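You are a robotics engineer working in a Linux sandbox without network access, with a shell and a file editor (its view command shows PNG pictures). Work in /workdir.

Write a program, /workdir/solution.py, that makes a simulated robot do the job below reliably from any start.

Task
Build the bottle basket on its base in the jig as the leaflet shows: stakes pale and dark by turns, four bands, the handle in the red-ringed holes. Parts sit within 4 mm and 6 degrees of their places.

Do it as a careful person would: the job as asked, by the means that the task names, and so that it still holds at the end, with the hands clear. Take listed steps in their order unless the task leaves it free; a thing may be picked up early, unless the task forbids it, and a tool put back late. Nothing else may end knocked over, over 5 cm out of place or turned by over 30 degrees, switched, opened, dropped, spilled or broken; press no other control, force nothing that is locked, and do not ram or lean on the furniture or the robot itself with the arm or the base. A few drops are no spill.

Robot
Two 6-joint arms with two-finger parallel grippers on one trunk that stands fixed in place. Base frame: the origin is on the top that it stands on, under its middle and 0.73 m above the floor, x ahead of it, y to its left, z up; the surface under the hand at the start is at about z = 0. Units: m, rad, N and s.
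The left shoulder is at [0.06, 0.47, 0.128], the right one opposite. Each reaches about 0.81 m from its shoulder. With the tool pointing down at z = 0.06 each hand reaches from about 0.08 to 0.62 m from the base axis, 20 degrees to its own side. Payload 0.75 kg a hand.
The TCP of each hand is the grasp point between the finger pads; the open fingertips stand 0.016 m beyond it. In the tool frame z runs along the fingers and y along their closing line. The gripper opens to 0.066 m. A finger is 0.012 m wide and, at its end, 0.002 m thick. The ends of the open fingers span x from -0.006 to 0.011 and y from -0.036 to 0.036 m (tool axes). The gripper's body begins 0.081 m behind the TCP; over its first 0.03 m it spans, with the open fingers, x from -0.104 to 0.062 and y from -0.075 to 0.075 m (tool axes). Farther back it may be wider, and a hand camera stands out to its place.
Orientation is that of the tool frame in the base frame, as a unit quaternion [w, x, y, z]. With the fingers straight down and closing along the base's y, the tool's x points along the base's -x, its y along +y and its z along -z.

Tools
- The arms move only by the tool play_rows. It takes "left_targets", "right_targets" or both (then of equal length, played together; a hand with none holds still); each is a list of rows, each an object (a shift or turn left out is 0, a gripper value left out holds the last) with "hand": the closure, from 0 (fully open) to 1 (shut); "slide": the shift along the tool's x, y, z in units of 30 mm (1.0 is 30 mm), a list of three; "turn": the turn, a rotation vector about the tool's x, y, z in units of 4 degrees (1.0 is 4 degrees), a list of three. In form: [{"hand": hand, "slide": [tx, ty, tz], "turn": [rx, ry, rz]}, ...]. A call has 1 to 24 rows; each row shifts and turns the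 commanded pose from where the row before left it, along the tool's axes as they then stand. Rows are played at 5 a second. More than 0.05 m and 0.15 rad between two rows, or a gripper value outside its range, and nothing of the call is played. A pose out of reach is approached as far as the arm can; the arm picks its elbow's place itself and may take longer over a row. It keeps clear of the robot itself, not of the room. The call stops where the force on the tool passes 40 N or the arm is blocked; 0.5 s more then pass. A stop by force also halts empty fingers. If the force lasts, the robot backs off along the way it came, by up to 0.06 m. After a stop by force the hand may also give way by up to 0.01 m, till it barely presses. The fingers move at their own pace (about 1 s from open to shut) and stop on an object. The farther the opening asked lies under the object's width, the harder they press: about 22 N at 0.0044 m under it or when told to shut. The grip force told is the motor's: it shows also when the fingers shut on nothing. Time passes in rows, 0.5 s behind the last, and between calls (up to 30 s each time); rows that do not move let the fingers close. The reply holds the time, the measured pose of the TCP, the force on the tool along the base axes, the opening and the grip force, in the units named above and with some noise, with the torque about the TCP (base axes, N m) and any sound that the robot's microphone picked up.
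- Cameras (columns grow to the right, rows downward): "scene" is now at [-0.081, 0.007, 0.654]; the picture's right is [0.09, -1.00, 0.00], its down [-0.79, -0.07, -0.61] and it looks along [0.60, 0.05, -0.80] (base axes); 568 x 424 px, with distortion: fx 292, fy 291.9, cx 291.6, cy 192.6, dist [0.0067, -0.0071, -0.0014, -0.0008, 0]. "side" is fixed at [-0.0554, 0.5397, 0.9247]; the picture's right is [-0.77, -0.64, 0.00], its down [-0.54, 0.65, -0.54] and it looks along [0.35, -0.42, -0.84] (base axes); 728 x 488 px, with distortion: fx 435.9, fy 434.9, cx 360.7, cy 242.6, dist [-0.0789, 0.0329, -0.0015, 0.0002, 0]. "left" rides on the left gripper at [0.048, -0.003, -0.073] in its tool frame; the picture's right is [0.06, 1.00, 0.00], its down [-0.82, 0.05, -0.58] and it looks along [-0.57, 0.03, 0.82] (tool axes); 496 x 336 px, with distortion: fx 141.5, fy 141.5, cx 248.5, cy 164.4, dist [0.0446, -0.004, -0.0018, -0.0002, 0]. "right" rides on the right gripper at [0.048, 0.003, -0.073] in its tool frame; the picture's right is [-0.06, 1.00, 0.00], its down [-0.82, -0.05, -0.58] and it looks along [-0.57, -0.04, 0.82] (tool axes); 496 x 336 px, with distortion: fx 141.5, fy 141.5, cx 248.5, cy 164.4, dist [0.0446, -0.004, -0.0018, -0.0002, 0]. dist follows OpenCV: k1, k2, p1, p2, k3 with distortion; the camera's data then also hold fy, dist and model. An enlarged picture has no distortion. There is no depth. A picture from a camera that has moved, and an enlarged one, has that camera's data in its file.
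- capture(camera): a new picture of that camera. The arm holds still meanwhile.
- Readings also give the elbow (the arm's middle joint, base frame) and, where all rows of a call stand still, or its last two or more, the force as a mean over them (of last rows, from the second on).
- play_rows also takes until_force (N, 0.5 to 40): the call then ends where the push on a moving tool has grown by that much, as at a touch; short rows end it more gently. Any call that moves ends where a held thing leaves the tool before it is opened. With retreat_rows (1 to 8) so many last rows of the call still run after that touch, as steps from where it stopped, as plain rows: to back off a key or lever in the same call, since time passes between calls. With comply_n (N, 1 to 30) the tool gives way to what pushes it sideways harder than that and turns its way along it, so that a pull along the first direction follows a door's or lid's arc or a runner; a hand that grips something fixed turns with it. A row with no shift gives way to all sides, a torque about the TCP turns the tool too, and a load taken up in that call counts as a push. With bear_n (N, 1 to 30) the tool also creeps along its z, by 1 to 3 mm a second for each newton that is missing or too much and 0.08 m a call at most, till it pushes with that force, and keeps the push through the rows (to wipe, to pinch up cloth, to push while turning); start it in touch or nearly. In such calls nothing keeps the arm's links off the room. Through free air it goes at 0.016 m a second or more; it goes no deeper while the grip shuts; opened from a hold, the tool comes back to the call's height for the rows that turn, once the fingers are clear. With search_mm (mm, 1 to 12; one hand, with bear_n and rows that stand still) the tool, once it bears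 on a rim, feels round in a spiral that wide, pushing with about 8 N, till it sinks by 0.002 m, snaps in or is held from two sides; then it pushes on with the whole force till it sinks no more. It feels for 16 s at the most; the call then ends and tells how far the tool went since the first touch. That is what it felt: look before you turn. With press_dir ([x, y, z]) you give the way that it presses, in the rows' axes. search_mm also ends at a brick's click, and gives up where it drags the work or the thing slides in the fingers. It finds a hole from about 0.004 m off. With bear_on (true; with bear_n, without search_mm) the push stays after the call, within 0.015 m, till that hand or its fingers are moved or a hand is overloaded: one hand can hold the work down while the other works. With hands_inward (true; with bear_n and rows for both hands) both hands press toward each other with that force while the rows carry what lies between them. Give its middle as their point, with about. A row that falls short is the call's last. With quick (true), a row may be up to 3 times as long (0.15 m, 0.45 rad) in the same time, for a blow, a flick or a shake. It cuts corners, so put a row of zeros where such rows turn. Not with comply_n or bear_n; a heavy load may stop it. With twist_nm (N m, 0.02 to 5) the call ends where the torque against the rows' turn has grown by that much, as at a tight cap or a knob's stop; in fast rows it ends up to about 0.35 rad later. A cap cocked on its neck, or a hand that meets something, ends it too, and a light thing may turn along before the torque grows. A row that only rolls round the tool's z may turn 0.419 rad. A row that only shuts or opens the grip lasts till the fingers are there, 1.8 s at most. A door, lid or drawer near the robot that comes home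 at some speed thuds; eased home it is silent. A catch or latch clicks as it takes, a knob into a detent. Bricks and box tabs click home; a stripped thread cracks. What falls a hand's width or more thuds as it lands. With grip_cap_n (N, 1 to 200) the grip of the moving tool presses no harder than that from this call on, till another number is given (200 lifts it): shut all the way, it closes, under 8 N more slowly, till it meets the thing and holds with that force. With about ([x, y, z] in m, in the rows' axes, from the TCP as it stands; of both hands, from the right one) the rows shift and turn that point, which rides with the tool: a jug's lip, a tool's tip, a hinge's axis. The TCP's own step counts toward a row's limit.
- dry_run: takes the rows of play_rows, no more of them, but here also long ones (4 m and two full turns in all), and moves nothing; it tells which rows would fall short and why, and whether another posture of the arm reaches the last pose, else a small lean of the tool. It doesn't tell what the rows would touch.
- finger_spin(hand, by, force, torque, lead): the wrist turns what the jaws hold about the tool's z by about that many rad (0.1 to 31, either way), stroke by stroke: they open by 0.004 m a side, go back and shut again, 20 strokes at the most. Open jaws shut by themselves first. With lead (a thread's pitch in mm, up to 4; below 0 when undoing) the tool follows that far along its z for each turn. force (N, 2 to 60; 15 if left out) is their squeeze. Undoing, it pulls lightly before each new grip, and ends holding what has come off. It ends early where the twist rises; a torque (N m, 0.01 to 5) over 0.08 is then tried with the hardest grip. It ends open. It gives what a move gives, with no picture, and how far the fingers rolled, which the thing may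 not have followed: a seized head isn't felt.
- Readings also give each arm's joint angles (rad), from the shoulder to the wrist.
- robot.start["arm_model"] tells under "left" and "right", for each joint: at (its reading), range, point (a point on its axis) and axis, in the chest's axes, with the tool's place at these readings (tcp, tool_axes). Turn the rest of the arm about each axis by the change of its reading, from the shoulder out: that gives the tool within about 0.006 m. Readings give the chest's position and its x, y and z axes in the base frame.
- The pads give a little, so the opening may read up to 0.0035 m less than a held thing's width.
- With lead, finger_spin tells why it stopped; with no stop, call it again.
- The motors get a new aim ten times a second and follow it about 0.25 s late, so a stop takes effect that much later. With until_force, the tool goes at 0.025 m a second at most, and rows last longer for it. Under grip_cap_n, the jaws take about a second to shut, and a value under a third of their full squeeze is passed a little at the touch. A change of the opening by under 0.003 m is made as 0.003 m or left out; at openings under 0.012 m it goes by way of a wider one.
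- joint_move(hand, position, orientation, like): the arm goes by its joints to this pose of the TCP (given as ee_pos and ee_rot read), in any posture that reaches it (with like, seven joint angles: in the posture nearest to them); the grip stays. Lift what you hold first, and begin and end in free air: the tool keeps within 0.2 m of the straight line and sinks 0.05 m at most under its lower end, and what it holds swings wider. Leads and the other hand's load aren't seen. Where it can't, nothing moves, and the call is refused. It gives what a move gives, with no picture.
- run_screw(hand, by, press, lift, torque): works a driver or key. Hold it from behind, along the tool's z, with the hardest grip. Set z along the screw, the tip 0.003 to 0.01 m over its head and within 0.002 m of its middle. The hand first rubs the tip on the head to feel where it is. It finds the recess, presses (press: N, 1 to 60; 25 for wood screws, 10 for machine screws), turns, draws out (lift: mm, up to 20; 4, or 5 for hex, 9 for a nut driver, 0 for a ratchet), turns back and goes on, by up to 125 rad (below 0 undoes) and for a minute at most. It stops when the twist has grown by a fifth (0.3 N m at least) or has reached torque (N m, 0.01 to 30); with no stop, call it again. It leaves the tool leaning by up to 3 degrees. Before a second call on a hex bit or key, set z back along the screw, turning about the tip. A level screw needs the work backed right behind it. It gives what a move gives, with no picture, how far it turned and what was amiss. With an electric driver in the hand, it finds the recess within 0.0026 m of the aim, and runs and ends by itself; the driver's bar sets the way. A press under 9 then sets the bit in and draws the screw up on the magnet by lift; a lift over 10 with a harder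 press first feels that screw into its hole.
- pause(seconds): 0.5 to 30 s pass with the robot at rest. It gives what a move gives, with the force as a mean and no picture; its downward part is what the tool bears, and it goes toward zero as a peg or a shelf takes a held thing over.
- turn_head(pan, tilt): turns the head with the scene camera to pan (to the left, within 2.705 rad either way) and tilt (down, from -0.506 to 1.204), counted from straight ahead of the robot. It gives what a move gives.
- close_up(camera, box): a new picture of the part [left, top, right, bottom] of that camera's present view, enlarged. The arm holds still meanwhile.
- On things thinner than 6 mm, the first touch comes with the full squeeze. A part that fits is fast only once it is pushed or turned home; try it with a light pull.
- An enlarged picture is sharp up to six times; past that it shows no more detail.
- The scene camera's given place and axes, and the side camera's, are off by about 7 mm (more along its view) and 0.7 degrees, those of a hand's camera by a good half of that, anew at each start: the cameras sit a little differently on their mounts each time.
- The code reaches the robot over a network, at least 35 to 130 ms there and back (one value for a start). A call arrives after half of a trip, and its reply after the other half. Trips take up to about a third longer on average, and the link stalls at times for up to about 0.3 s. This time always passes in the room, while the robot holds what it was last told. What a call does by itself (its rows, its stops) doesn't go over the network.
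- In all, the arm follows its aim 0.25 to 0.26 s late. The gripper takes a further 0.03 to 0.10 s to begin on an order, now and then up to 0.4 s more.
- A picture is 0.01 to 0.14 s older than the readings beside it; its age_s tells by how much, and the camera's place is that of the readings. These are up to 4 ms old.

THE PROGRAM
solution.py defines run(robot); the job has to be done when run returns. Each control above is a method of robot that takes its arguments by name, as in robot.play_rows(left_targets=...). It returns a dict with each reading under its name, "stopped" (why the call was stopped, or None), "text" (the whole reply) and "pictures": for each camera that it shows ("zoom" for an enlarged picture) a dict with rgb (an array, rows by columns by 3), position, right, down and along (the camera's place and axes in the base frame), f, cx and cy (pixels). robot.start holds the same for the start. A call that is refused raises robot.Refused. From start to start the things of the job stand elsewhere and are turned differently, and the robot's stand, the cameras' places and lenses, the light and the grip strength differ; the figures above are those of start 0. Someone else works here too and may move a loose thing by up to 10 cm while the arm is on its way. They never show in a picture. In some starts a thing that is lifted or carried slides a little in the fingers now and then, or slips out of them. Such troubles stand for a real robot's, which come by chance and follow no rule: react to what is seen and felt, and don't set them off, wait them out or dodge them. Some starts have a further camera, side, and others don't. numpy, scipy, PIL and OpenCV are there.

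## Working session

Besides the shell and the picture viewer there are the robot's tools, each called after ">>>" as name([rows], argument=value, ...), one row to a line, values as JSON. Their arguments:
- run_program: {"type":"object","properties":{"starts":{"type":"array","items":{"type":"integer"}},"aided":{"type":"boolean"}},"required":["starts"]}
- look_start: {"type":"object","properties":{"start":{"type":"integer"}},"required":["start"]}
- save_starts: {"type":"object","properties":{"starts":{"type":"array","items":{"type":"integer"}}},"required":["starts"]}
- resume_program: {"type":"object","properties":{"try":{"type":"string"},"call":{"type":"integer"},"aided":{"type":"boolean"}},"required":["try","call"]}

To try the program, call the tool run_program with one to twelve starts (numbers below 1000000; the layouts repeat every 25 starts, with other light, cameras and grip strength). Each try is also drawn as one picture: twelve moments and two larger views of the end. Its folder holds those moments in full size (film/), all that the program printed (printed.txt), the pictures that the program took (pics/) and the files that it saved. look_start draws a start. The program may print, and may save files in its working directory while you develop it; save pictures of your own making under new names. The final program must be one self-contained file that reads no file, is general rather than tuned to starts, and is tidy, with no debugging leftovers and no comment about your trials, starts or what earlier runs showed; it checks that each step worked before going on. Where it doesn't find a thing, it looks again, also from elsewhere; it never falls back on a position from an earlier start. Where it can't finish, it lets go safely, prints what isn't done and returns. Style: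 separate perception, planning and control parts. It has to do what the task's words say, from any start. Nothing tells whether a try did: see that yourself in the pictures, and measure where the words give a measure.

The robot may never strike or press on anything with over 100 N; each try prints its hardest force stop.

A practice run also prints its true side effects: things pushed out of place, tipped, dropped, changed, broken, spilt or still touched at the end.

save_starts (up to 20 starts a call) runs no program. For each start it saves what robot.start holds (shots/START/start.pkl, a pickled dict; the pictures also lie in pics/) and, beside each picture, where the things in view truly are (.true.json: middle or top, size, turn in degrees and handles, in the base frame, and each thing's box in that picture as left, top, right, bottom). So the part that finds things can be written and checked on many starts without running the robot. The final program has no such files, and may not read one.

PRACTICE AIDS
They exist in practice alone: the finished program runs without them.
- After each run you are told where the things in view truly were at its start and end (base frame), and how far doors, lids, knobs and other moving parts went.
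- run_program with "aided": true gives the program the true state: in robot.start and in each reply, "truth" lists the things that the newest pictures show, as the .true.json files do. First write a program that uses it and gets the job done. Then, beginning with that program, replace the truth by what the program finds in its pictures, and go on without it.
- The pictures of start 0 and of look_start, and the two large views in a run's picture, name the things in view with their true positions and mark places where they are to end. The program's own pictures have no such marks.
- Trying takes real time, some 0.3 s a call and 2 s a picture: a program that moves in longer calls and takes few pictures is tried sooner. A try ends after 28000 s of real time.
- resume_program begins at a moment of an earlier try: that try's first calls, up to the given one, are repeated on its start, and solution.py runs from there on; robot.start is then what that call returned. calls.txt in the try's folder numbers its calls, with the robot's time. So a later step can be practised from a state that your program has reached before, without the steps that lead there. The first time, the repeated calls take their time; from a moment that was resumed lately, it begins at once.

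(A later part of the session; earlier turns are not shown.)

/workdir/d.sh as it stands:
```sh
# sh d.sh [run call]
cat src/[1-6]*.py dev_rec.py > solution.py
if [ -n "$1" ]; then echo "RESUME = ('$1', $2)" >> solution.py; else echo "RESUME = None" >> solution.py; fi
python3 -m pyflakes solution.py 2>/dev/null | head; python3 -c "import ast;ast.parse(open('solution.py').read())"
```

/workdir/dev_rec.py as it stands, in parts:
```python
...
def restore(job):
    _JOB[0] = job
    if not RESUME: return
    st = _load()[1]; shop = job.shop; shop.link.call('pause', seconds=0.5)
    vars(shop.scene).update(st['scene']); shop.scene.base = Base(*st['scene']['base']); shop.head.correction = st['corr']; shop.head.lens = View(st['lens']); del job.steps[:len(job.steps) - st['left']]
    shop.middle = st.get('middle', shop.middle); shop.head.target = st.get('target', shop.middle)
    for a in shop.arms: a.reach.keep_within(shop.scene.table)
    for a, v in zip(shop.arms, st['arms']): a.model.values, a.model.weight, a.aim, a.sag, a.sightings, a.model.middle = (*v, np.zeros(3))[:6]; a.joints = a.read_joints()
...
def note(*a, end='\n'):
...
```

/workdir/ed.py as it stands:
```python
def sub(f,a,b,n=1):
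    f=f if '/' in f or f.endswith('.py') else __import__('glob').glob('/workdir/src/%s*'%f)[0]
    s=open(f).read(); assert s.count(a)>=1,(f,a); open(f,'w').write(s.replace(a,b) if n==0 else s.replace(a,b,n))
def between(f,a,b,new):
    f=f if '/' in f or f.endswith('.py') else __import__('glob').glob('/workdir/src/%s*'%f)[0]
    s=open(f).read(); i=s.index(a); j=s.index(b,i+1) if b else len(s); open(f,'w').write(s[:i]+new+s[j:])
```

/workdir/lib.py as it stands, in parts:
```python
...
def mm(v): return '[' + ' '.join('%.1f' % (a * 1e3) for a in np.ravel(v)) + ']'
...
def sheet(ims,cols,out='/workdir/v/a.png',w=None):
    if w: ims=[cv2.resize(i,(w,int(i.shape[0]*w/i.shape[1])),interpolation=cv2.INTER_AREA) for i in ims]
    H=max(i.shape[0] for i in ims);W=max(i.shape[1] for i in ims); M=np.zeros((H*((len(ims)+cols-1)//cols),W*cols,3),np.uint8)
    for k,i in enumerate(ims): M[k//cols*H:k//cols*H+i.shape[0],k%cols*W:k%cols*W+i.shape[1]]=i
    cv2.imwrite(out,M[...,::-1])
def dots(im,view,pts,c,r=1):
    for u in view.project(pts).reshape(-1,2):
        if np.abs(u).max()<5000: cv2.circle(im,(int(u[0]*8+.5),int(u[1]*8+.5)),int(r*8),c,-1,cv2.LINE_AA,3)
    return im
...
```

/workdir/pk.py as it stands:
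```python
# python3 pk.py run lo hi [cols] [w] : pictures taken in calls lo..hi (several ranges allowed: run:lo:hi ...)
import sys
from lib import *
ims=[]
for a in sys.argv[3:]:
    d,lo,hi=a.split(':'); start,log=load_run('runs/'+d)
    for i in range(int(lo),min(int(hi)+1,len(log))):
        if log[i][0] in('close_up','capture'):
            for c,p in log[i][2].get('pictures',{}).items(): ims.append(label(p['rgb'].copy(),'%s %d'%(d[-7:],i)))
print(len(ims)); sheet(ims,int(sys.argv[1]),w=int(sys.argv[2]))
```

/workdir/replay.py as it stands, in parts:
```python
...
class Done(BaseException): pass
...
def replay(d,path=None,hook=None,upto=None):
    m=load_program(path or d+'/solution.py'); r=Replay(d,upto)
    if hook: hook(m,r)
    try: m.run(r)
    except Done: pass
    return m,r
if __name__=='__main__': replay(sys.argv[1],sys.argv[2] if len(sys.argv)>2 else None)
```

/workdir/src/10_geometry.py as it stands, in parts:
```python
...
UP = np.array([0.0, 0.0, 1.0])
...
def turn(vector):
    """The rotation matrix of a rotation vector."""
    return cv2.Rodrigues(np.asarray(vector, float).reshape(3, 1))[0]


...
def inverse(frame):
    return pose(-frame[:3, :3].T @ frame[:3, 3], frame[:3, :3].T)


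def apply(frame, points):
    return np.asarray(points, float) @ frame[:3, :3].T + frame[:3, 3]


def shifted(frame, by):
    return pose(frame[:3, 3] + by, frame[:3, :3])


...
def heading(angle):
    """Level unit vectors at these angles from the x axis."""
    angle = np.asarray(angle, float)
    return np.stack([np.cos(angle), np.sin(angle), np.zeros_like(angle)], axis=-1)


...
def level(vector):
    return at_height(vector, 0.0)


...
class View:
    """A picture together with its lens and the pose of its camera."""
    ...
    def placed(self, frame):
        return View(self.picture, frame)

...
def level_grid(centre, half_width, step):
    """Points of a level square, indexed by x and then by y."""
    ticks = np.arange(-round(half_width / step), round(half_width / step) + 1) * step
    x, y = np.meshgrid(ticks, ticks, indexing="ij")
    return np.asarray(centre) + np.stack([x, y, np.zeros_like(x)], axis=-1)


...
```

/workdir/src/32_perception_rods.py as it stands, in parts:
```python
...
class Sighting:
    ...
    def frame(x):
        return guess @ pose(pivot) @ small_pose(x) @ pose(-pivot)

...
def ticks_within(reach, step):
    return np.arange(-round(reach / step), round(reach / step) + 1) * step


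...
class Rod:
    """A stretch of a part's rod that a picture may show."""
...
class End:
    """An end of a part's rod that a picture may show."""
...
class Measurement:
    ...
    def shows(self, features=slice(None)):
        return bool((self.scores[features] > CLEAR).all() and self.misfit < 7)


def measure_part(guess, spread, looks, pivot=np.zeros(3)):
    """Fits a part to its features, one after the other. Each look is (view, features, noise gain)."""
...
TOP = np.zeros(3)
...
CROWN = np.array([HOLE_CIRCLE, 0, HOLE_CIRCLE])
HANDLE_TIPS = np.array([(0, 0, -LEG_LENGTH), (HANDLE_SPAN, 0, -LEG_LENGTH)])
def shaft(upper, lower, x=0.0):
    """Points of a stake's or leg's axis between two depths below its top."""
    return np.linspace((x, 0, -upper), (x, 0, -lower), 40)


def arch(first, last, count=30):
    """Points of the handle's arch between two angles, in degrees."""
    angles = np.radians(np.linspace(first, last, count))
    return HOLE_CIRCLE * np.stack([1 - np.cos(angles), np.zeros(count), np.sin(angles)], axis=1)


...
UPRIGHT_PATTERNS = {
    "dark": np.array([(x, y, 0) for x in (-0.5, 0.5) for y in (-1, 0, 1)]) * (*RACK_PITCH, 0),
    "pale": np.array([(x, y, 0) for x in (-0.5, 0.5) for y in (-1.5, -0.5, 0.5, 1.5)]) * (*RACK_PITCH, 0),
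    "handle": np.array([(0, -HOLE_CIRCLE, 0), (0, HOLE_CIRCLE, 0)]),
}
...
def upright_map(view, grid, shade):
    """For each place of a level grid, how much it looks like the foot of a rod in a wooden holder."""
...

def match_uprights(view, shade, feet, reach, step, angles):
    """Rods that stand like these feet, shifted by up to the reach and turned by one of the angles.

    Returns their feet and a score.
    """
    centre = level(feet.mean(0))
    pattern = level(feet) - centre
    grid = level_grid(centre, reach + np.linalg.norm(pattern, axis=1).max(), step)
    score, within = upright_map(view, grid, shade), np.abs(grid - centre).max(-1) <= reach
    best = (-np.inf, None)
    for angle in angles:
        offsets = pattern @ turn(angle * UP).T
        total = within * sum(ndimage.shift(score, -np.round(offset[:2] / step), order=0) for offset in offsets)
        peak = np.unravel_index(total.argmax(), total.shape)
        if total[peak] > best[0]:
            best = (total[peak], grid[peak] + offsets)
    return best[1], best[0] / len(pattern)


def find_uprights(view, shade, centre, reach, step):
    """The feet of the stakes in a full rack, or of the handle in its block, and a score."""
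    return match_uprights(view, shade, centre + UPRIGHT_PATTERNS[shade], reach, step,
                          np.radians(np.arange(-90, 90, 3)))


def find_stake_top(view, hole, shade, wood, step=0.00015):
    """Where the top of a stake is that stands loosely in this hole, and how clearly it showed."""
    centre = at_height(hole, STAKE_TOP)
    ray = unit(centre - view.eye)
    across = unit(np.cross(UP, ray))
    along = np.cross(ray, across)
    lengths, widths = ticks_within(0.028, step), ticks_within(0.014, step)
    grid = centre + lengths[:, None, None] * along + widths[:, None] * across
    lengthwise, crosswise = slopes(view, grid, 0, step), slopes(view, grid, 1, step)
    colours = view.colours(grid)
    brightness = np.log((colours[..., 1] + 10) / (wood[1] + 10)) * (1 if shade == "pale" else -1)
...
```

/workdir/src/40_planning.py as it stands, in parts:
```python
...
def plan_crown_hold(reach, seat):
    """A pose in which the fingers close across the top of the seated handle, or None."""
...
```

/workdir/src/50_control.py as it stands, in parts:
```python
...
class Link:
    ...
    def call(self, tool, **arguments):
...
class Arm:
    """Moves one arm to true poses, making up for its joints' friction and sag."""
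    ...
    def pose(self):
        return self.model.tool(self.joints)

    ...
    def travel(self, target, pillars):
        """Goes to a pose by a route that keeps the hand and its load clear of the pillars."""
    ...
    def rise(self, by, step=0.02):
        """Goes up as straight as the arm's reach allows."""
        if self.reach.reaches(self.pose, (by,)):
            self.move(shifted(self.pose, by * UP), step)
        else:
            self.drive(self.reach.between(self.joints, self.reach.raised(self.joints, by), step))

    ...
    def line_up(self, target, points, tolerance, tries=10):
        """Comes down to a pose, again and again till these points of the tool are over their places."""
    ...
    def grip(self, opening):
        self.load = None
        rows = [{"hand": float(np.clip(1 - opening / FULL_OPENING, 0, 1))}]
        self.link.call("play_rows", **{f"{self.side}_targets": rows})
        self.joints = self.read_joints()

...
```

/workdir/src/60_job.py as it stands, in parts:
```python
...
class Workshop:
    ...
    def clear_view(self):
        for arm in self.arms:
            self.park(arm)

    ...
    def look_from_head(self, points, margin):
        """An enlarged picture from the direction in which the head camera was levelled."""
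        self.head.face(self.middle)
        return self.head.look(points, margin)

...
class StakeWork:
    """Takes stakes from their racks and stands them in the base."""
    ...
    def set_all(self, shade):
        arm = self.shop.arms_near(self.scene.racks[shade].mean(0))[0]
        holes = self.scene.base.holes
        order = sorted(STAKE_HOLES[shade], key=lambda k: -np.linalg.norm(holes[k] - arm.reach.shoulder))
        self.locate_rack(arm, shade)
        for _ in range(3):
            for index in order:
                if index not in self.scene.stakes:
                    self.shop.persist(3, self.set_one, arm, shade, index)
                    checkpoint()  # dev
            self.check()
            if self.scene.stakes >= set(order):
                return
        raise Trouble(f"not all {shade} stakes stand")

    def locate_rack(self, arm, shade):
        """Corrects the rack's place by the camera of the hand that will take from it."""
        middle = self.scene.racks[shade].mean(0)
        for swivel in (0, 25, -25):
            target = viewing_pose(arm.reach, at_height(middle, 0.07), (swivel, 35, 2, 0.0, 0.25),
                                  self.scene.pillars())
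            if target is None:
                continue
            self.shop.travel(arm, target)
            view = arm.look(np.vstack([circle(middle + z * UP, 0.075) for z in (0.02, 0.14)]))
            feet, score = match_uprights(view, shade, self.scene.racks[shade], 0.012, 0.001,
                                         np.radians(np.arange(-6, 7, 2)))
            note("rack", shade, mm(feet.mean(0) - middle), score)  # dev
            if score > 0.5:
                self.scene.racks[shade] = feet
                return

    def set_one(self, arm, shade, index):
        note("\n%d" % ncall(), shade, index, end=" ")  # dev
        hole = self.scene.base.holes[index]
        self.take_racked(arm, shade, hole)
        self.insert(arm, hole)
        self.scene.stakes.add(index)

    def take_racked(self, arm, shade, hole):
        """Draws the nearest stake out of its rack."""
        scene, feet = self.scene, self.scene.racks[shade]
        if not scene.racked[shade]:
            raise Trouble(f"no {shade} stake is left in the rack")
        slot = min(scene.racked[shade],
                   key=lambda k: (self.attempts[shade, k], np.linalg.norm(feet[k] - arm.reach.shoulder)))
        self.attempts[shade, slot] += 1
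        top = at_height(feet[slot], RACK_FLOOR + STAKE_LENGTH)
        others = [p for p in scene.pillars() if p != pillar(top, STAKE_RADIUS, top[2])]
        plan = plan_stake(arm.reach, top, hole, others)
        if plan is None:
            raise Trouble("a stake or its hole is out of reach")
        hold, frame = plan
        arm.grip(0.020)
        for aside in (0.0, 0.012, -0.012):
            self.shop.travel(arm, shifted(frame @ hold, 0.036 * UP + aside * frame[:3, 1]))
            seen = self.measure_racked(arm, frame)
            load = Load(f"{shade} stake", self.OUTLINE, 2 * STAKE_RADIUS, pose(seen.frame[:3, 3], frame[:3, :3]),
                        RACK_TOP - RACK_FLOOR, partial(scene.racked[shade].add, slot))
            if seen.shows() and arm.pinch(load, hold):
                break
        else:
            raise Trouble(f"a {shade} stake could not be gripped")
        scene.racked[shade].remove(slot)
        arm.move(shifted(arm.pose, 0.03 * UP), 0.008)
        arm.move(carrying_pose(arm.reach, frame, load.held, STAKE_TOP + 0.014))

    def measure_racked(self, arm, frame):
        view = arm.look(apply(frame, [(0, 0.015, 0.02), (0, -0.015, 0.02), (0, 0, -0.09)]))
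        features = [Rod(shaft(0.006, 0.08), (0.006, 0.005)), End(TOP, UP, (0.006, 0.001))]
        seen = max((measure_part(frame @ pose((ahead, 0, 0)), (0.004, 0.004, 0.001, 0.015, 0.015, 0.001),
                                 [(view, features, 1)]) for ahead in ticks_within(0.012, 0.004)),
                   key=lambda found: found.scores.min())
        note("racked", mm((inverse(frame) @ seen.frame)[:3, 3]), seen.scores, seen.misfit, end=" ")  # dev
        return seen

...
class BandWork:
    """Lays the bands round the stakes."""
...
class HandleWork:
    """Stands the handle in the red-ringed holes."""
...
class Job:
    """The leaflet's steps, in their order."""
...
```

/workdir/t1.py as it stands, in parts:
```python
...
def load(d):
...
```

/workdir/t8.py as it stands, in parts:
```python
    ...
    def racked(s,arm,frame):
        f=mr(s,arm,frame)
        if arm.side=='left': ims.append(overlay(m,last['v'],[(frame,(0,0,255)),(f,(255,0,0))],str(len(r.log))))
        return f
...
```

View /workdir/v/a.png

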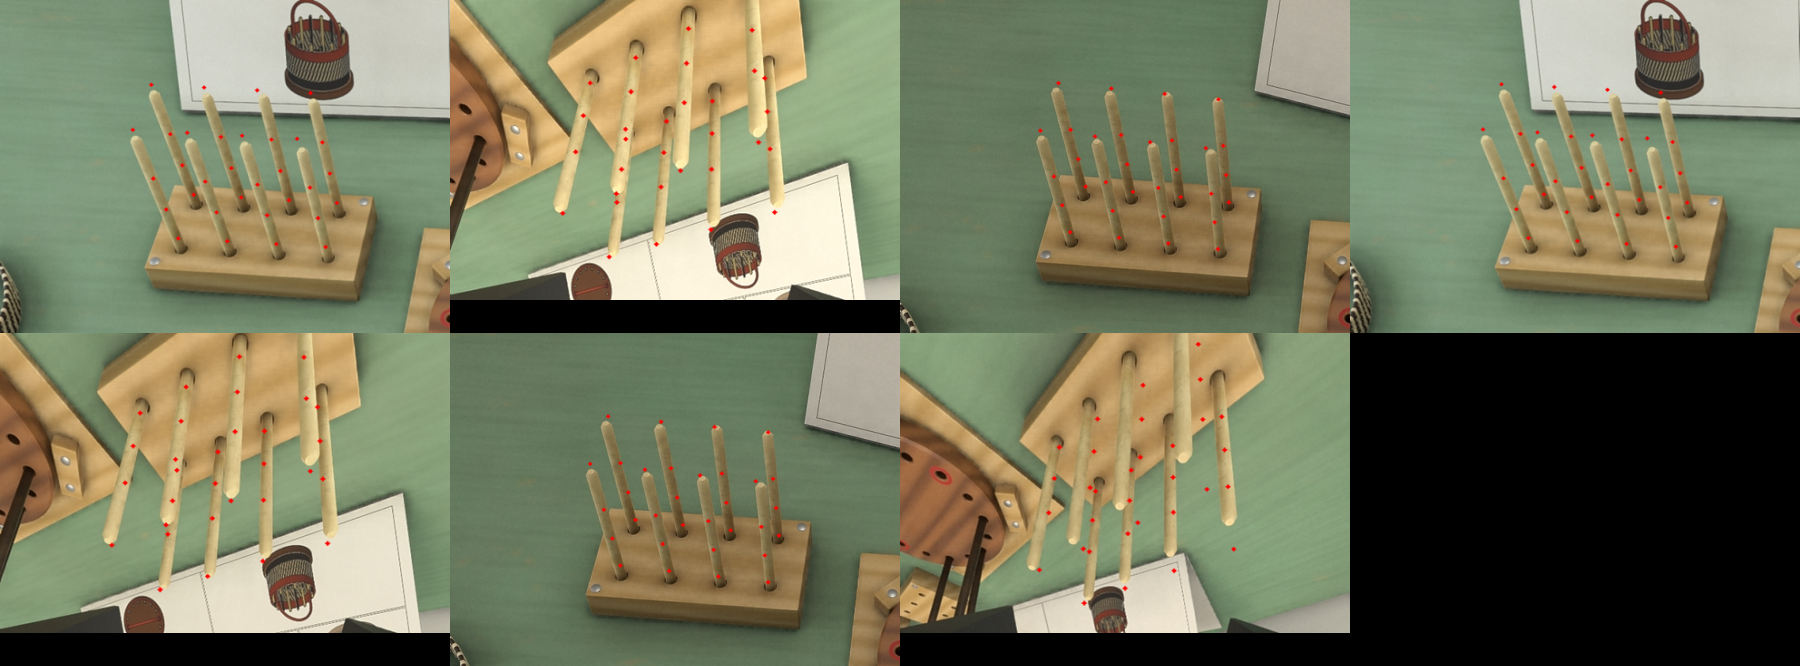

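```bash
cd /workdir && for d in runs/021* runs/031* ; do echo -n "${d#runs/} "; grep -E "^(dark|pale|handle) \[|^rack" $d/notes.txt | tr '\n' ' ' | sed 's/ -26.0//g; s/ 0.0\]/]/g'; echo; done | cut -c1-200; grep -n "RACK\|STAKE_" src/10_geometry.py src/20_calibration.py src/30*.py | head -20
```

```text
021_start10 dark [64.0 -186.0] 0.99 pale [71.0 203.0] 0.79 handle [41.0 -348.0] 1.29 rack dark [2.0 0.0] 0.86 rack pale [-3.0 -6.0] 0.61 
021_start11 dark [63.0 -185.0] 1.00 pale [71.0 203.0] 0.79 handle [42.0 -349.0] 1.29 rack dark [0.0 -3.0] 0.88 rack pale [-4.0 -6.0] 0.62 
021_start12 dark [63.0 -185.0] 0.99 pale [70.0 202.0] 0.77 handle [41.0 -348.0] 1.30 rack dark [-1.0 -2.0] 0.85 rack pale [-2.0 -5.0] 0.60 
021_start13 dark [63.0 -185.0] 1.00 pale [70.0 202.0] 0.79 handle [42.0 -349.0] 1.29 rack dark [-0.0 -3.0] 0.90 rack pale [0.0 -3.0] 0.60 
021_start14 dark [62.0 -184.0] 0.99 pale [71.0 202.0] 0.78 handle [42.0 -348.0] 1.29 rack dark [4.0 -3.0] 0.88 rack pale [-4.0 -5.0] 0.55 
021_start15 dark [64.0 -186.0] 0.99 pale [71.0 203.0] 0.79 handle [41.0 -348.0] 1.29 rack dark [-1.0 -0.0] 0.91 rack pale [-5.0 -6.0] 0.59 
021_start2 dark [63.0 -184.0] 1.00 pale [70.0 201.0] 0.67 handle [41.0 -346.0] 1.29 rack dark [-1.0 -5.0] 0.94 rack pale [-4.0 -5.0] 0.60 
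021_start7 dark [59.0 -185.0] 0.98 pale [70.0 202.0] 0.79 handle [42.0 -348.0] 1.29 rack dark [5.0 -1.0] 0.90 rack pale [-1.0 -5.0] 0.59 
021_start8 dark [61.0 -184.0] 0.99 pale [71.0 203.0] 0.78 handle [42.0 -349.0] 1.29 rack dark [1.0 -6.0] 0.90 rack pale [-2.0 -6.0] 0.56 
021_start9 dark [63.0 -185.0] 0.99 pale [69.0 202.0] 0.78 handle [42.0 -348.0] 1.29 rack dark [0.0 -2.0] 0.88 rack pale [-2.0 -6.0] 0.58 
031_start25 dark [63.0 -185.0] 1.00 pale [70.0 202.0] 0.79 handle [41.0 -347.0] 1.29 rack dark [2.0 -5.0] 0.97 rack pale [-3.0 -5.0] 0.54 
031_start26 dark [60.0 -185.0] 1.00 pale [70.0 201.0] 0.67 handle [41.0 -347.0] 1.29 rack dark [3.0 -4.0] 0.95 rack pale [-2.0 -1.0] 0.59 
031_start28 dark [63.0 -186.0] 0.98 pale [70.0 202.0] 0.79 handle [42.0 -349.0] 1.29 rack dark [4.0 -0.0] 0.88 rack pale [-0.0 -3.0] 0.63 
031_start29 dark [63.0 -185.0] 1.00 pale [70.0 202.0] 0.79 handle [41.0 -348.0] 1.29 rack dark [1.0 -3.0] 0.90 
031_start30 dark [64.0 -186.0] 0.99 pale [71.0 203.0] 0.77 handle [41.0 -348.0] 1.29 rack dark [-2.0 -2.0] 0.90 rack pale [0.0 -4.0] 0.58 
031_start31 dark [62.0 -185.0] 1.00 pale [70.0 202.0] 0.78 handle [42.0 -349.0] 1.29 rack dark [0.0 -1.0] 0.95 rack pale [-1.0 -4.0] 0.57 
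031_start36 dark [63.0 -185.0] 1.00 pale [69.0 202.0] 0.80 handle [41.0 -347.0] 1.30 rack dark [1.0 0.0] 0.85 rack pale [-2.0 -4.0] 0.59 
031_start37 dark [62.0 -185.0] 0.99 pale [71.0 203.0] 0.78 handle [41.0 -348.0] 1.29 rack dark [2.0 0.0] 0.85 rack pale [-3.0 -5.0] 0.60 
031_start38 dark [62.0 -185.0] 1.00 pale [70.0 202.0] 0.79 handle [42.0 -348.0] 1.29 rack dark [1.0 -4.0] 0.89 rack pale [-2.0 -5.0] 0.60 
031_start40 dark [63.0 -186.0] 0.99 pale [70.0 202.0] 0.79 handle [42.0 -348.0] 1.29 rack dark [3.0 -1.0] 0.93 rack pale [-2.0 -2.0] 0.60 
031_start41 dark [62.0 -185.0] 0.99 pale [67.0 200.0] 0.69 handle [42.0 -347.0] 1.29 rack dark [-1.0 -2.0] 0.95 
031_start42 dark [62.0 -185.0] 1.00 pale [70.0 202.0] 0.79 handle [44.0 -350.0] 1.29 rack dark [1.0 -4.0] 0.91 rack pale [-0.0 -3.0] 0.62 
src/10_geometry.py:36:STAKE_RADIUS = 0.0035           # the handle is made of the same rod
src/10_geometry.py:37:STAKE_LENGTH = 0.126
src/10_geometry.py:38:STAKE_TOP = HOLE_FLOOR + STAKE_LENGTH
src/10_geometry.py:39:STAKE_HOLES = {"dark": (2, 4, 6, 10, 12, 14), "pale": (1, 3, 5, 7, 9, 11, 13, 15)}
src/10_geometry.py:42:RACK_TOP = 0.024
src/10_geometry.py:43:RACK_FLOOR = 0.006
src/10_geometry.py:44:RACK_PITCH = (0.040, 0.034)
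```

```bash
cd /workdir && cat > q42.py <<'E'
import sys,io,contextlib
from replay import *
def one(d):
    out=[]
    def hook(m,r):
        om=m.StakeWork.measure_racked; ol=m.Arm.look
        def look(s,*a,**k): r.view=ol(s,*a,**k); return r.view
        def mr(s,arm,frame):
            x=om(s,arm,frame); out.append(dict(pic=r.view.picture,cam=r.view.frame,frame=frame,seen=x.frame,shows=x.shows(),side=arm.side,call=len(r.log))); return x
        def stop(s): raise Done()
        m.Arm.look=look; m.StakeWork.measure_racked=mr; m.BandWork.set_next=stop
    with contextlib.redirect_stdout(io.StringIO()): replay(d,hook=hook)
    pickle.dump(out,open('v/rr_%s.pkl'%d.split('/')[-1],'wb')); return len(out)
if __name__=='__main__':
    from multiprocessing import Pool
    print(Pool(2).map(one,sys.argv[1:],1))
E
OMP_NUM_THREADS=1 python3 q42.py runs/034_start*
cat > q43.py <<'E'
from lib import *
def find(view,frame):
    features = [Rod(shaft(0.006, 0.08), (0.006, 0.005)), End(TOP, UP, (0.006, 0.001))]
    return max((measure_part(frame @ pose((ahead, aside, 0)), (0.004, 0.004, 0.001, 0.015, 0.015, 0.001),[(view, features, 1)]) for ahead in ticks_within(0.012, 0.006) for aside in ticks_within(0.007,0.007)), key=lambda found: found.scores.min()*found.shows())
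def one(fn):
    rng=np.random.default_rng(0); res=[]
    for d in pickle.load(open(fn,'rb')):
        if not d['shows']: continue
        v=View(d['pic']).placed(d['cam'])
        for k in range(3):
            off=0.009*heading(rng.uniform(0,7))*(k+1)/3; g=pose(d['seen'][:3,3]+off,d['frame'][:3,:3]); t=time.time(); s=find(v,g); e=s.frame[:3,3]-d['seen'][:3,3]
            res.append((np.linalg.norm(e),s.shows(),time.time()-t))
            if np.linalg.norm(e)>0.0015 or not s.shows(): print(fn,d['call'],d['side'],mm(off@g[:3,:3]),mm(e@g[:3,:3]),s.scores,s.misfit)
    return res
from multiprocessing import Pool
R=np.vstack(Pool(2).map(one,sorted(glob.glob('v/rr_*')),1)); print(len(R),np.percentile(R[:,0],[50,90,99])*1e3,R[:,1].mean(),R[:,2].mean())
E
OMP_NUM_THREADS=1 python3 q43.py
```

```text
[14, 14, 14, 14, 26, 14]
v/rr_034_start36.pkl 87 right [-1.2 -2.7 0.0] [-5.0 -0.7 0.2] [0.6662 0.5323] 1.6066357646240663
v/rr_034_start36.pkl 87 right [-0.9 5.9 0.0] [-5.1 -0.7 0.2] [0.6497 0.5375] 0.5997677754907668
v/rr_034_start36.pkl 87 right [8.9 1.0 0.0] [-4.7 -0.3 -0.1] [0.6971 0.5346] 1.9606051068270554
249 [0.2493 0.5189 2.925 ] 1.0 0.7361838539920179
```

```bash
cd /workdir && grep -m2 racked runs/034_start36/notes.txt | cut -c1-260; python3 - <<'E'
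from lib import *
d=[d for d in pickle.load(open('v/rr_034_start36.pkl','rb')) if d['call']==87][0]
v=View(d['pic']).placed(d['cam']); im=d['pic']['rgb'].copy()
dots(im,v,d['seen'][:3,3],(255,0,0),3); dots(im,v,apply(d['seen'],(-0.005,-0.0007,0)),(0,255,255),3)
sheet([im],1,w=600)
E
```

```text
83 dark 14 racked [0.5 2.4 0.5] [0.67 0.53] 1.98 op 5.60 (7 0.5) held [0.2 0.1 -0.6 -1.1 -0.1 -0.6] [0.64 0.70 0.61] 0.80 lu 105 [-0.7 -0.2 5.3] [-0.1 -0.2 -3.6] [0.3 -0.5 -4.5] [0.4 -0.7 -8.1] slid [-0.1] [0.58] 
112 dark 12 racked [1.0 2.9 -0.4] [0.65 0.59] 2.01 op 5.60 (9 0.5) held [-0.1 -0.1 -0.6 0.7 -0.5 -0.6] [0.58 0.64 0.52] 1.13 lu 134 [-1.2 -0.4 3.4] [-1.3 0.2 -10.6] slid [0.1] [0.61] 
```

View /workdir/v/a.png

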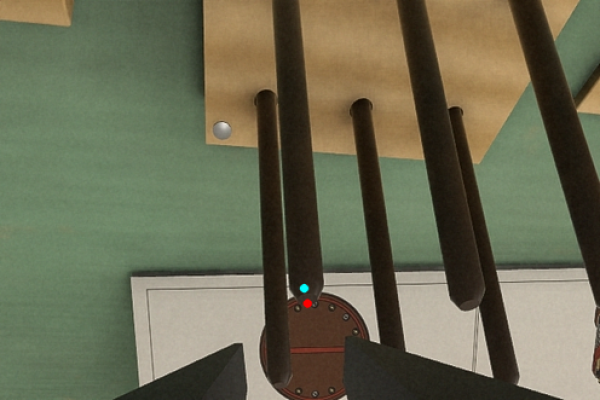

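```bash
cd /workdir && python3 - <<'E'
from ed import *
between('60',"    def locate_rack(self","    def set_one(","")
sub('60',"        self.locate_rack(arm, shade)\n","")
sub('60',"""        scene.racked[shade].remove(slot)
""","""        scene.racked[shade].remove(slot)
        feet += 0.5 * level(load.origin[:3, 3] - top)       # each stake tells where its rack stands
""")
between('60',"        seen = max((measure_part(frame @ pose((ahead, 0, 0))","        note(\"racked\"","""        guesses = itertools.product(ticks_within(0.012, 0.006), ticks_within(0.007, 0.007), [0.0])
        seen = max((measure_part(frame @ pose(guess), (0.004, 0.004, 0.001, 0.015, 0.015, 0.001), [(view, features, 1)])
                    for guess in guesses),
                   key=lambda found: found.shows() + found.scores.min() - 8 * np.linalg.norm((found.frame - frame)[:3, 3]))
""")
between('32',"def match_uprights(","def find_stake_top(",'''def find_uprights(view, shade, centre, reach, step):
    """The feet of the stakes in a full rack, or of the handle in its block, and a score."""
    pattern, centre = UPRIGHT_PATTERNS[shade], level(centre)
    grid = level_grid(centre, reach + np.linalg.norm(pattern, axis=1).max(), step)
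    score, within = upright_map(view, grid, shade), np.abs(grid - centre).max(-1) <= reach
    best = (-np.inf, None)
    for angle in np.radians(np.arange(-90, 90, 3)):
        offsets = pattern @ turn(angle * UP).T
        total = within * sum(ndimage.shift(score, -np.round(offset[:2] / step), order=0) for offset in offsets)
        peak = np.unravel_index(total.argmax(), total.shape)
        if total[peak] > best[0]:
            best = (total[peak], grid[peak] + offsets)
    return best[1], best[0] / len(pattern)


''')
E
sed -n 50,56p runs/034_start29/notes.txt | cut -c1-400; python3 pk.py 4 420 034_start29:778:812
```

```text
[('red', '[123.5 164.8]')] left lying [-0.0 0.7 1.8] 0.69 op 0.00 TROUBLE 791 the red band was not gripped

793 red 
tops 4[-0.3 2.4]
[('red', '[194.8 155.4]')] left lying [-0.5 0.6 1.7] 0.69 op 1.70 held [-4.5 0.7 -1.4] [0.22 -0.84 -3.26] 0.74 [-2.4 -0.8 1.9] [-0.52 0.19 -0.77] 0.63 AGAIN held [-4.8 0.7 -1.0] [-0.04 -0.62 -3.49] 0.74 [-2.9 -1.0 1.4] [-0.42 -0.12 -0.87] 0.67 held [2.5 1.0 -1.2] [0.25 0.22 2.10] 0.72 [-2.1 -0.8 1.2] [-0.41 -0.13 -0.48] 0.64 let go [-0.1 0.6 76.8] 
    seated [0.3 1.5 0.0] 0.60 ([0.356, 0.061, 0.086], 0) 
835 handle standing [6.0 -3.6 0.5] [0.60 0.57 0.61 0.45] 2.45 op 6.00 held [-0.6 0.2 -1.1 3.0 -0.2 -1.1 3.0 -0.5 2.0] [0.64 0.62 0.60 0.55 0.66 0.61 0.54] 1.95 AGAIN held [-1.2 0.7 -0.4 2.5 0.1 -0.4 2.4 -0.4 2.8] [0.64 0.60 0.64 0.54 0.67 0.60 0.55] 2.64 held [-0.3 0.4 -0.7 0.1 0.1 -0.7 0.1 0.0 -0.3] [0.58 0.68 0.61 0.52 0.65 0.67 0.36] 3.07 
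6
```

View /workdir/v/a.png

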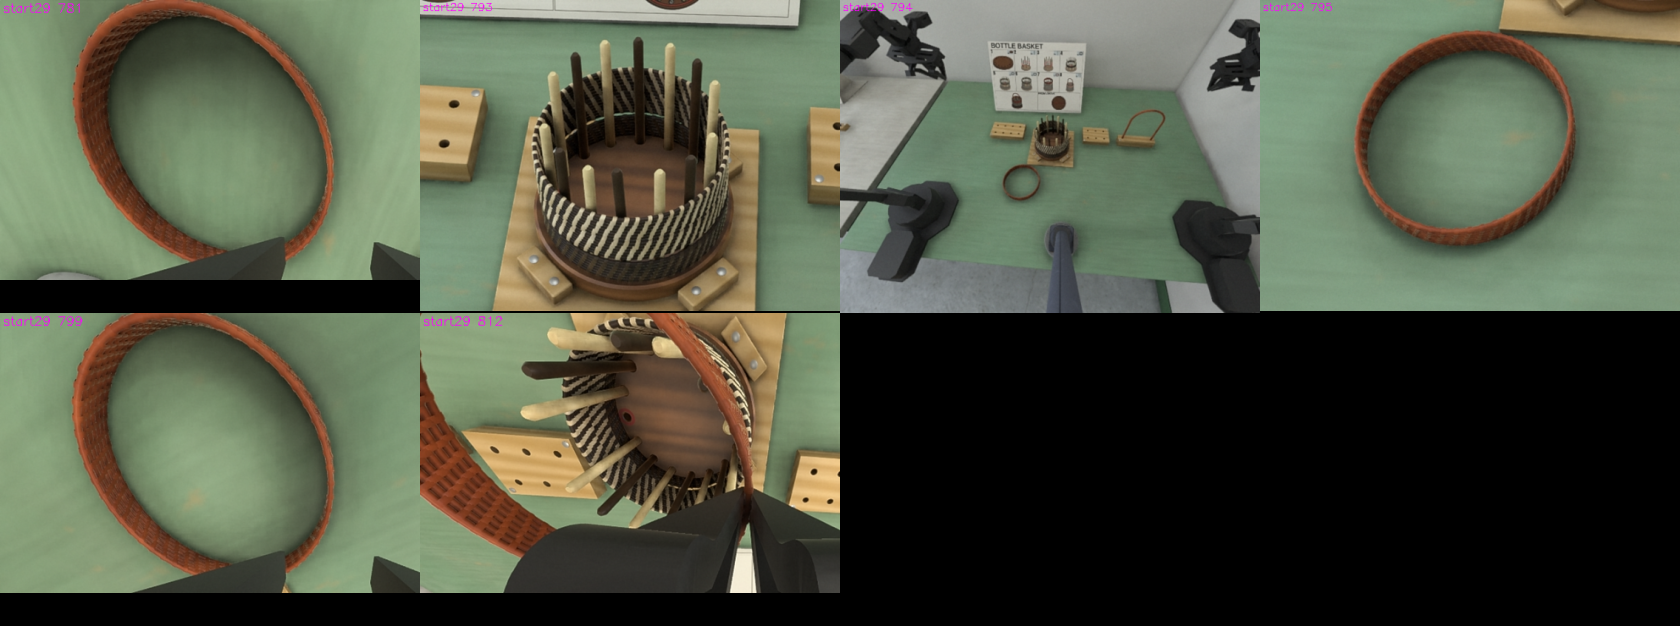

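```bash
cd /workdir && grep -H -o "TROUBLE [0-9]* .*" runs/0{19,2,3}*/notes.txt 2>/dev/null | sed -E 's/runs\///; s/\/notes.txt:TROUBLE [0-9]+//' | sort | uniq -c | awk '{$1=$1};1' | cut -c1-120 | head -70; grep -l "The basket is built" runs/*/printed.txt | wc -l
```

```text
1 021_start14 the striped band has slipped from the fingers
1 021_start14 the striped band was not gripped
1 021_start7 the striped band is not seen clearly in the fingers
1 021_start8 a stake does not go into its hole
2 021_start8 no pale stake is left in the rack
1 031_start25 the handle keeps leaning
2 031_start28 a pale stake could not be gripped
2 031_start29 no dark stake is left in the rack
3 031_start30 a pale stake could not be gripped
2 031_start36 the black band is not seen clearly in the fingers
2 031_start37 the black band is not seen clearly in the fingers
1 031_start38 the black band is not seen clearly in the fingers
1 031_start40 the striped band was not gripped
2 031_start41 no dark stake is left in the rack
2 031_start42 no pale stake is left in the rack
2 033_start29 no pale stake is left in the rack
2 033_start41 no dark stake is left in the rack
1 034_start29 the red band was not gripped
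3 034_start41 a pale stake could not be gripped
30
```

```bash
cd /workdir && for d in runs/034_start30 runs/034_start37 runs/034_start36 runs/034_start29 runs/034_start42; do echo $d; grep -E "^check|crown" $d/notes.txt | cut -c1-110 | paste - - ; done; cat src/10_geometry.py | sed -n 20,60p
```

```text
runs/034_start30
check [-0.4 -3.8 -0.1 -0.4 -5.3 -0.1] [0.66 0.63 0.58] 1.07	crown left
check [-0.3 8.2 -0.1 -0.3 9.7 -0.2] [0.58 0.69 0.53] 1.62	crown left
check [-0.3 8.2 -0.1 -0.3 9.7 -0.2] [0.59 0.68 0.53] 1.62	crown left
check [-0.4 -6.0 -0.1 -0.4 -7.8 -0.1] [0.64 0.61 0.59] 1.41	crown left
check [-0.4 -6.1 -0.1 -0.4 -7.8 -0.1] [0.63 0.62 0.59] 1.35	crown left
check [-0.4 -5.3 -0.1 -0.4 -7.2 -0.2] [0.64 0.61 0.59] 1.33	crown left
check [-0.5 -5.7 -0.2 -0.4 -8.0 -0.2] [0.63 0.63 0.59] 1.60	crown left
check [-0.4 -5.7 -0.1 -0.4 -7.7 -0.1] [0.63 0.61 0.59] 1.43	crown left
check [-0.4 -5.9 -0.1 -0.4 -7.9 -0.1] [0.63 0.62 0.59] 1.42	crown left
check [-0.5 -5.9 -0.1 -0.5 -7.9 -0.2] [0.63 0.63 0.59] 1.53	crown left
check [-0.2 6.7 -0.2 -0.2 7.7 -0.2] [0.61 0.69 0.54] 1.39	crown left
check [-0.3 -2.3 -0.1 -0.3 -3.6 -0.1] [0.66 0.66 0.59] 0.88	
runs/034_start37
check [-0.4 -5.5 -0.1 -0.4 -6.9 -0.1] [0.61 0.62 0.58] 1.36	crown left
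check [-0.2 5.9 -0.1 -0.2 7.1 -0.1] [0.60 0.66 0.55] 1.37	crown left
check [-0.4 -3.6 -0.1 -0.4 -4.8 -0.1] [0.61 0.58 0.58] 0.92	crown left
check [-0.3 -5.3 -0.1 -0.3 -6.6 -0.1] [0.62 0.62 0.59] 1.22	crown left
check [-0.1 -3.1 -0.2 -0.1 -5.7 -0.2] [0.62 0.59 0.59] 1.50	crown left
check [-0.2 5.2 -0.1 -0.2 6.5 -0.1] [0.61 0.67 0.56] 1.27	crown left
check [-0.3 -5.0 -0.0 -0.3 -6.2 -0.1] [0.62 0.61 0.58] 1.16	crown left
check [-0.1 5.4 -0.1 -0.1 6.1 -0.1] [0.60 0.67 0.57] 1.26	crown left
check [-0.2 1.8 -0.1 -0.2 1.3 -0.1] [0.60 0.65 0.58] 0.90	
runs/034_start36
check [-0.9 4.8 -0.1 -0.8 6.0 -0.2] [0.57 0.65 0.53] 1.30	crown left
check [-0.6 -6.5 -0.1 -0.6 -8.6 -0.2] [0.50 0.68 0.57] 1.63	crown left
check [-0.8 -1.2 -0.1 -0.8 -1.5 -0.1] [0.64 0.62 0.56] 1.01	
runs/034_start29
check [-0.9 -5.8 -0.2 -0.9 -7.9 -0.3] [0.58 0.63 0.48] 1.83	crown left
check [-0.9 6.8 -0.2 -0.9 8.2 -0.2] [0.51 0.65 0.49] 1.69	crown left
check [-0.8 -1.6 -0.2 -0.8 -3.2 -0.3] [0.58 0.57 0.48] 1.47	
runs/034_start42
check [-1.0 -0.5 -0.1 -1.0 0.0 -0.1] [0.62 0.64 0.54] 1.19	
from scipy.spatial.transform import Rotation

# ======================================================================================
# Dimensions of the kit
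# ======================================================================================

BASE_TOP = 0.026
BASE_RADIUS = 0.070
HOLE_CIRCLE = 0.058
HOLE_RADIUS = 0.0039
HOLE_PLANE = 0.0253             # where a bore begins, under its chamfer
HOLE_COUNT = 16
HANDLE_HOLES = (0, 8)           # the red-ringed ones
HOLE_FLOOR = 0.010
JIG_RADIUS = 0.125              # to its corners

STAKE_RADIUS = 0.0035           # the handle is made of the same rod
STAKE_LENGTH = 0.126
STAKE_TOP = HOLE_FLOOR + STAKE_LENGTH
STAKE_HOLES = {"dark": (2, 4, 6, 10, 12, 14), "pale": (1, 3, 5, 7, 9, 11, 13, 15)}
TAPER_LENGTH = 0.004
TAPER_WIDTH = 0.0015
RACK_TOP = 0.024
RACK_FLOOR = 0.006
RACK_PITCH = (0.040, 0.034)

BAND_RADIUS = 0.065             # to the middle of the wall
BAND_WALL = 0.003
BAND_OUTSIDE = BAND_RADIUS + BAND_WALL / 2
BAND_HEIGHT = 0.024
BAND_ORDER = ("black", "striped", "striped", "red")

LEG_LENGTH = 0.135              # of the handle, up to its half-round arch
HANDLE_SPAN = 2 * HOLE_CIRCLE
BLOCK_TOP = 0.034

UP = np.array([0.0, 0.0, 1.0])


# ======================================================================================
# Geometry
```

```bash
cd /workdir && cat dev_rec.py; cat exp.py | head -30; python3 -c "
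import pickle
for r in ('034_start37','034_start30','034_start42'):
    S=pickle.load(open('runs/%s/states.pkl'%r,'rb')); print(r,list(S.keys()) if isinstance(S,dict) else len(S))"
```

```text
# ---- development only ----
import pickle as _pickle, traceback as _tb, copy as _copy
np.set_printoptions(precision=4, suppress=True, linewidth=160)
class _Recorder:
    def __init__(s, robot):
        s._r = robot; s.start = robot.start; s.Refused = robot.Refused; s.log = []
    def __getattr__(s, name):
        def call(**k):
            try: r = getattr(s._r, name)(**k)
            except s.Refused as e:
                s.log.append((name, k, {'refused': str(e)})); raise
            c = dict(r); c['pictures'] = {n: {a: b for a, b in p.items() if a != 'rgb'} for n, p in r.get('pictures', {}).items()}
            s.log.append((name, k, c)); return r
        return call
_run = run
_REC = [None]; _JOB = [None]; _STATES = {}; _BASE = [0]
def _load():
    st = _pickle.load(open('/workdir/runs/%s/states.pkl' % RESUME[0], 'rb')); return st['start'], st['states'][RESUME[1]]
def run(robot):
    replaying = getattr(robot, 'replaying', 0) is True
    rec = _REC[0] = robot if replaying else _Recorder(robot)
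    real = rec.start
    if RESUME: rec.start = _load()[0]; _BASE[0] = RESUME[1]
    try: _run(rec)
    finally:
        if not replaying:
            _pickle.dump((real, rec.log), open('rec.pkl', 'wb')); _pickle.dump(dict(start=rec.start, states=_STATES), open('states.pkl', 'wb'))
            print('\n' + ' '.join('%s=%d' % kv for kv in _COUNT.items()), 'calls', ncall())
def checkpoint():
    job = _JOB[0]; shop = job.shop; sc = dict(vars(shop.scene)); sc['base'] = (sc['base'].centre, sc['base'].angle)
    _STATES[ncall()] = _copy.deepcopy(dict(scene=sc, corr=shop.head.correction, lens=dict(shop.head.lens.picture, rgb=np.zeros((shop.head.lens.height, shop.head.lens.width, 0))), left=len(job.steps), middle=shop.middle, target=shop.head.target,
        arms=[(a.model.values, a.model.weight, a.aim, a.sag, a.sightings, a.model.middle) for a in shop.arms]))
def restore(job):
    _JOB[0] = job
    if not RESUME: return
    st = _load()[1]; shop = job.shop; shop.link.call('pause', seconds=0.5)
    vars(shop.scene).update(st['scene']); shop.scene.base = Base(*st['scene']['base']); shop.head.correction = st['corr']; shop.head.lens = View(st['lens']); del job.steps[:len(job.steps) - st['left']]
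    shop.middle = st.get('middle', shop.middle); shop.head.target = st.get('target', shop.middle)
    for a in shop.arms: a.reach.keep_within(shop.scene.table)
    for a, v in zip(shop.arms, st['arms']): a.model.values, a.model.weight, a.aim, a.sag, a.sightings, a.model.middle = (*v, np.zeros(3))[:6]; a.joints = a.read_joints()
def mm(v): return '[' + ' '.join('%.1f' % (a * 1e3) for a in np.ravel(v)) + ']'
def ncall(): return _BASE[0] + len(_REC[0].log)
_COUNT = {}; _NOTES = []
def note(*a, end='\n'):
    def f(x):
        if isinstance(x, (float, np.floating)): return '%.2f' % x
        if isinstance(x, np.ndarray): return '[' + ' '.join('%.2f' % v for v in x.ravel()) + ']'
        return str(x)
    t = ' '.join(map(f, a)); _NOTES.append(t + end)
    for w in ('MISS', 'TROUBLE', 'CAUGHT', 'nudge', 'UNSEEN', 'crown', 'STOPPED', 'AGAIN'):
        if w in t: _COUNT[w] = _COUNT.get(w, 0) + 1
    if getattr(_REC[0], 'replaying', 0) is True: print(t, end=end)
    else: open('notes.txt', 'a').write(t + end)
def truth_near(link, name, near):
    t = [t for t in link.readings.get('truth', []) if name in t['name']]
    if not t: return None
    t = min(t, key=lambda t: np.linalg.norm(np.array(t['centre']) - near)); return t['centre'], t['tilt']

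def _exp(robot):
    job = Job(robot); shop = job.shop; link = shop.link
    def series(arm, n, tag):
        ref = arm.read_pose()
        for k in range(n):
            v = link.close_up(arm.side, [200, 130, 300, 198])
            a = inverse(ref) @ v.given @ inverse(arm.model.camera_seat)
            link.call("pause", seconds=0.5)
            b = inverse(ref) @ arm.read_pose()
            note(tag, arm.side, "cam", mm(a[:3, 3]), mm(turn_vector(a)), "read", mm(b[:3, 3]), mm(turn_vector(b)))
    for arm in shop.arms: series(arm, 2, "start")
    shop.clear_view(); arm = shop.arms[1]; series(arm, 3, "park")
    T = pose((0.35, 0.0, 0.17), leaning(1.0, 0.5))
    arm.travel(T, []); series(arm, 3, "far")
    arm.move(shifted(T, (0.03, -0.03, 0))); series(arm, 3, "side")
    arm.descend(shifted(T, (0.03, -0.03, 0)), (-0.004, -0.008, -0.012)); series(arm, 3, "down")
_run = _exp
034_start37 ['start', 'states']
034_start30 ['start', 'states']
034_start42 ['start', 'states']
```

```bash
cd /workdir && python3 -c "
import pickle
for r in ('034_start37','034_start30','034_start42'):
    S=pickle.load(open('runs/%s/states.pkl'%r,'rb'))['states']; print(r,[(k,v['left']) for k,v in S.items()][-7:])"
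cat > exp.py <<'E'

def _exp(robot):
    job = Job(robot); restore(job); shop = job.shop; link = shop.link; seat = shop.scene.handle
    arm = shop.arms[0]; tool = plan_crown_hold(arm.reach, seat)
    note("tool in seat", mm((inverse(seat) @ tool)[:3, 3]), (inverse(seat) @ tool)[:3, :3])
    def hand(tag):
        view = arm.look(apply(seat, arch(20, 160)), 0.015)
        ys = []
        for a, b in ((25, 70), (110, 155)):
            seen = measure_part(seat, (0.0005, 0.0005, 0.0005, 0.05, 0.001, 0.001), [(view, [Rod(arch(a, b), (0.011, 0.011))], 1)], HANDLE_TIPS[0])
            ys += [1e3 * apply(inverse(seat) @ seen.frame, CROWN)[1], seen.scores[0]]
        note("  ", tag, "crown", *ys, "tool", mm((inverse(seat) @ arm.pose)[1, 3]), "op", arm.opening * 1e3)
    def head(tag):
        features = [Rod(arch(65, 115), (0.012, 0.012)), Rod(arch(15, 65), (0.005, 0.003)), Rod(arch(115, 165), (0.003, 0.005))]
        view = shop.look_from_head(apply(seat, HandleWork.OUTLINE), 0.025)
        seen = measure_part(seat, (0.001, 0.008, 0.001, 0.05, 0.003, 0.003), [(view, features, 3)])
        note(tag, "head", mm(apply(inverse(seat) @ seen.frame, CROWN) - CROWN), seen.scores)
    for k in range(5):
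        shop.clear_view(); head("parked")
        arm.grip(0.045); shop.travel(arm, shifted(tool, 0.04 * UP)); arm.line_up(tool, TOP, 0.0006); hand("open")
        if k % 2:
            for o in (0.03, 0.024, 0.020, 0.016, 0.0125): arm.grip(o); hand("closing")
        arm.grip(0.0095); hand("caged"); link.call("pause", seconds=1.5); hand("caged")
        arm.grip(0.03); hand("opened"); link.call("pause", seconds=3); hand("3s"); link.call("pause", seconds=20); hand("23s"); arm.rise(0.04)
_run = _exp
E
```

```text
034_start37 [(574, 6), (620, 5), (678, 4), (722, 3), (765, 2), (851, 1), (1032, 0)]
034_start30 [(542, 6), (600, 5), (647, 4), (695, 3), (737, 2), (810, 1), (985, 0)]
034_start42 [(513, 6), (558, 5), (640, 4), (696, 3), (738, 2), (821, 1), (823, 0)]
```

```bash
cd /workdir && sh d.sh 034_start30 810; cat exp.py >> solution.py
```

```text
(no output)
```

>>> resume_program(try="034_start30", call=810, aided=true)

```text
start 30: the program ran to its end; ended at 1170 s after 196 calls; force stops 0; side effects: none; picture: runs/035_start30/film.png
truly, at the start (base frame, m): pale stake middle [0.4, 0.311, 0.069], turned -90.0 degrees; pale stake middle [0.44, 0.311, 0.069], turned -90.0 degrees; pale stake middle [0.4, 0.277, 0.069], turned -90.0 degrees; pale stake middle [0.44, 0.277, 0.069], turned -90.0 degrees; pale stake middle [0.4, 0.243, 0.069], turned -90.0 degrees; pale stake middle [0.441, 0.242, 0.069], turned -90.0 degrees; pale stake middle [0.399, 0.208, 0.069], turned -90.0 degrees; pale stake middle [0.44, 0.209, 0.069], turned -90.0 degrees; dark stake middle [0.4, -0.091, 0.069], turned -90.0 degrees; dark stake middle [0.44, -0.091, 0.069], turned -90.0 degrees; dark stake middle [0.4, -0.125, 0.069], turned -90.0 degrees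; dark stake middle [0.44, -0.125, 0.069], turned -90.0 degrees; dark stake middle [0.4, -0.159, 0.069], turned -90.0 degrees; dark stake middle [0.44, -0.159, 0.069], turned -90.0 degrees; black woven band middle [0.234, -0.124, 0.012], turned -109.0 degrees; striped woven band middle [0.273, 0.515, 0.012], turned 21.0 degrees
truly, at the end (base frame, m): pale stake middle [0.376, 0.006, 0.073], turned -129.0 degrees; pale stake middle [0.408, 0.082, 0.073], turned -128.0 degrees; pale stake middle [0.406, 0.038, 0.073], turned -93.0 degrees; pale stake middle [0.377, 0.113, 0.073], turned -123.0 degrees; pale stake middle [0.332, 0.006, 0.073], turned -108.0 degrees; pale stake middle [0.302, 0.081, 0.073], turned -91.0 degrees; pale stake middle [0.301, 0.038, 0.073], turned -120.0 degrees; pale stake middle [0.332, 0.113, 0.073], turned -108.0 degrees; dark stake middle [0.395, 0.018, 0.073], turned -80.0 degrees; dark stake middle [0.313, 0.019, 0.073], turned -72.0 degrees; dark stake middle [0.413, 0.06, 0.073], turned -105.0 degrees; dark stake middle [0.298, 0.059, 0.073], turned -68.0 degrees; dark stake middle [0.395, 0.101, 0.073], turned -40.0 degrees; dark stake middle [0.314, 0.101, 0.073], turned -65.0 degrees; black woven band middle [0.354, 0.058, 0.038], turned -166.0 degrees; striped woven band middle [0.356, 0.06, 0.086], turned 77.0 degrees

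crown=40 calls 1006
```

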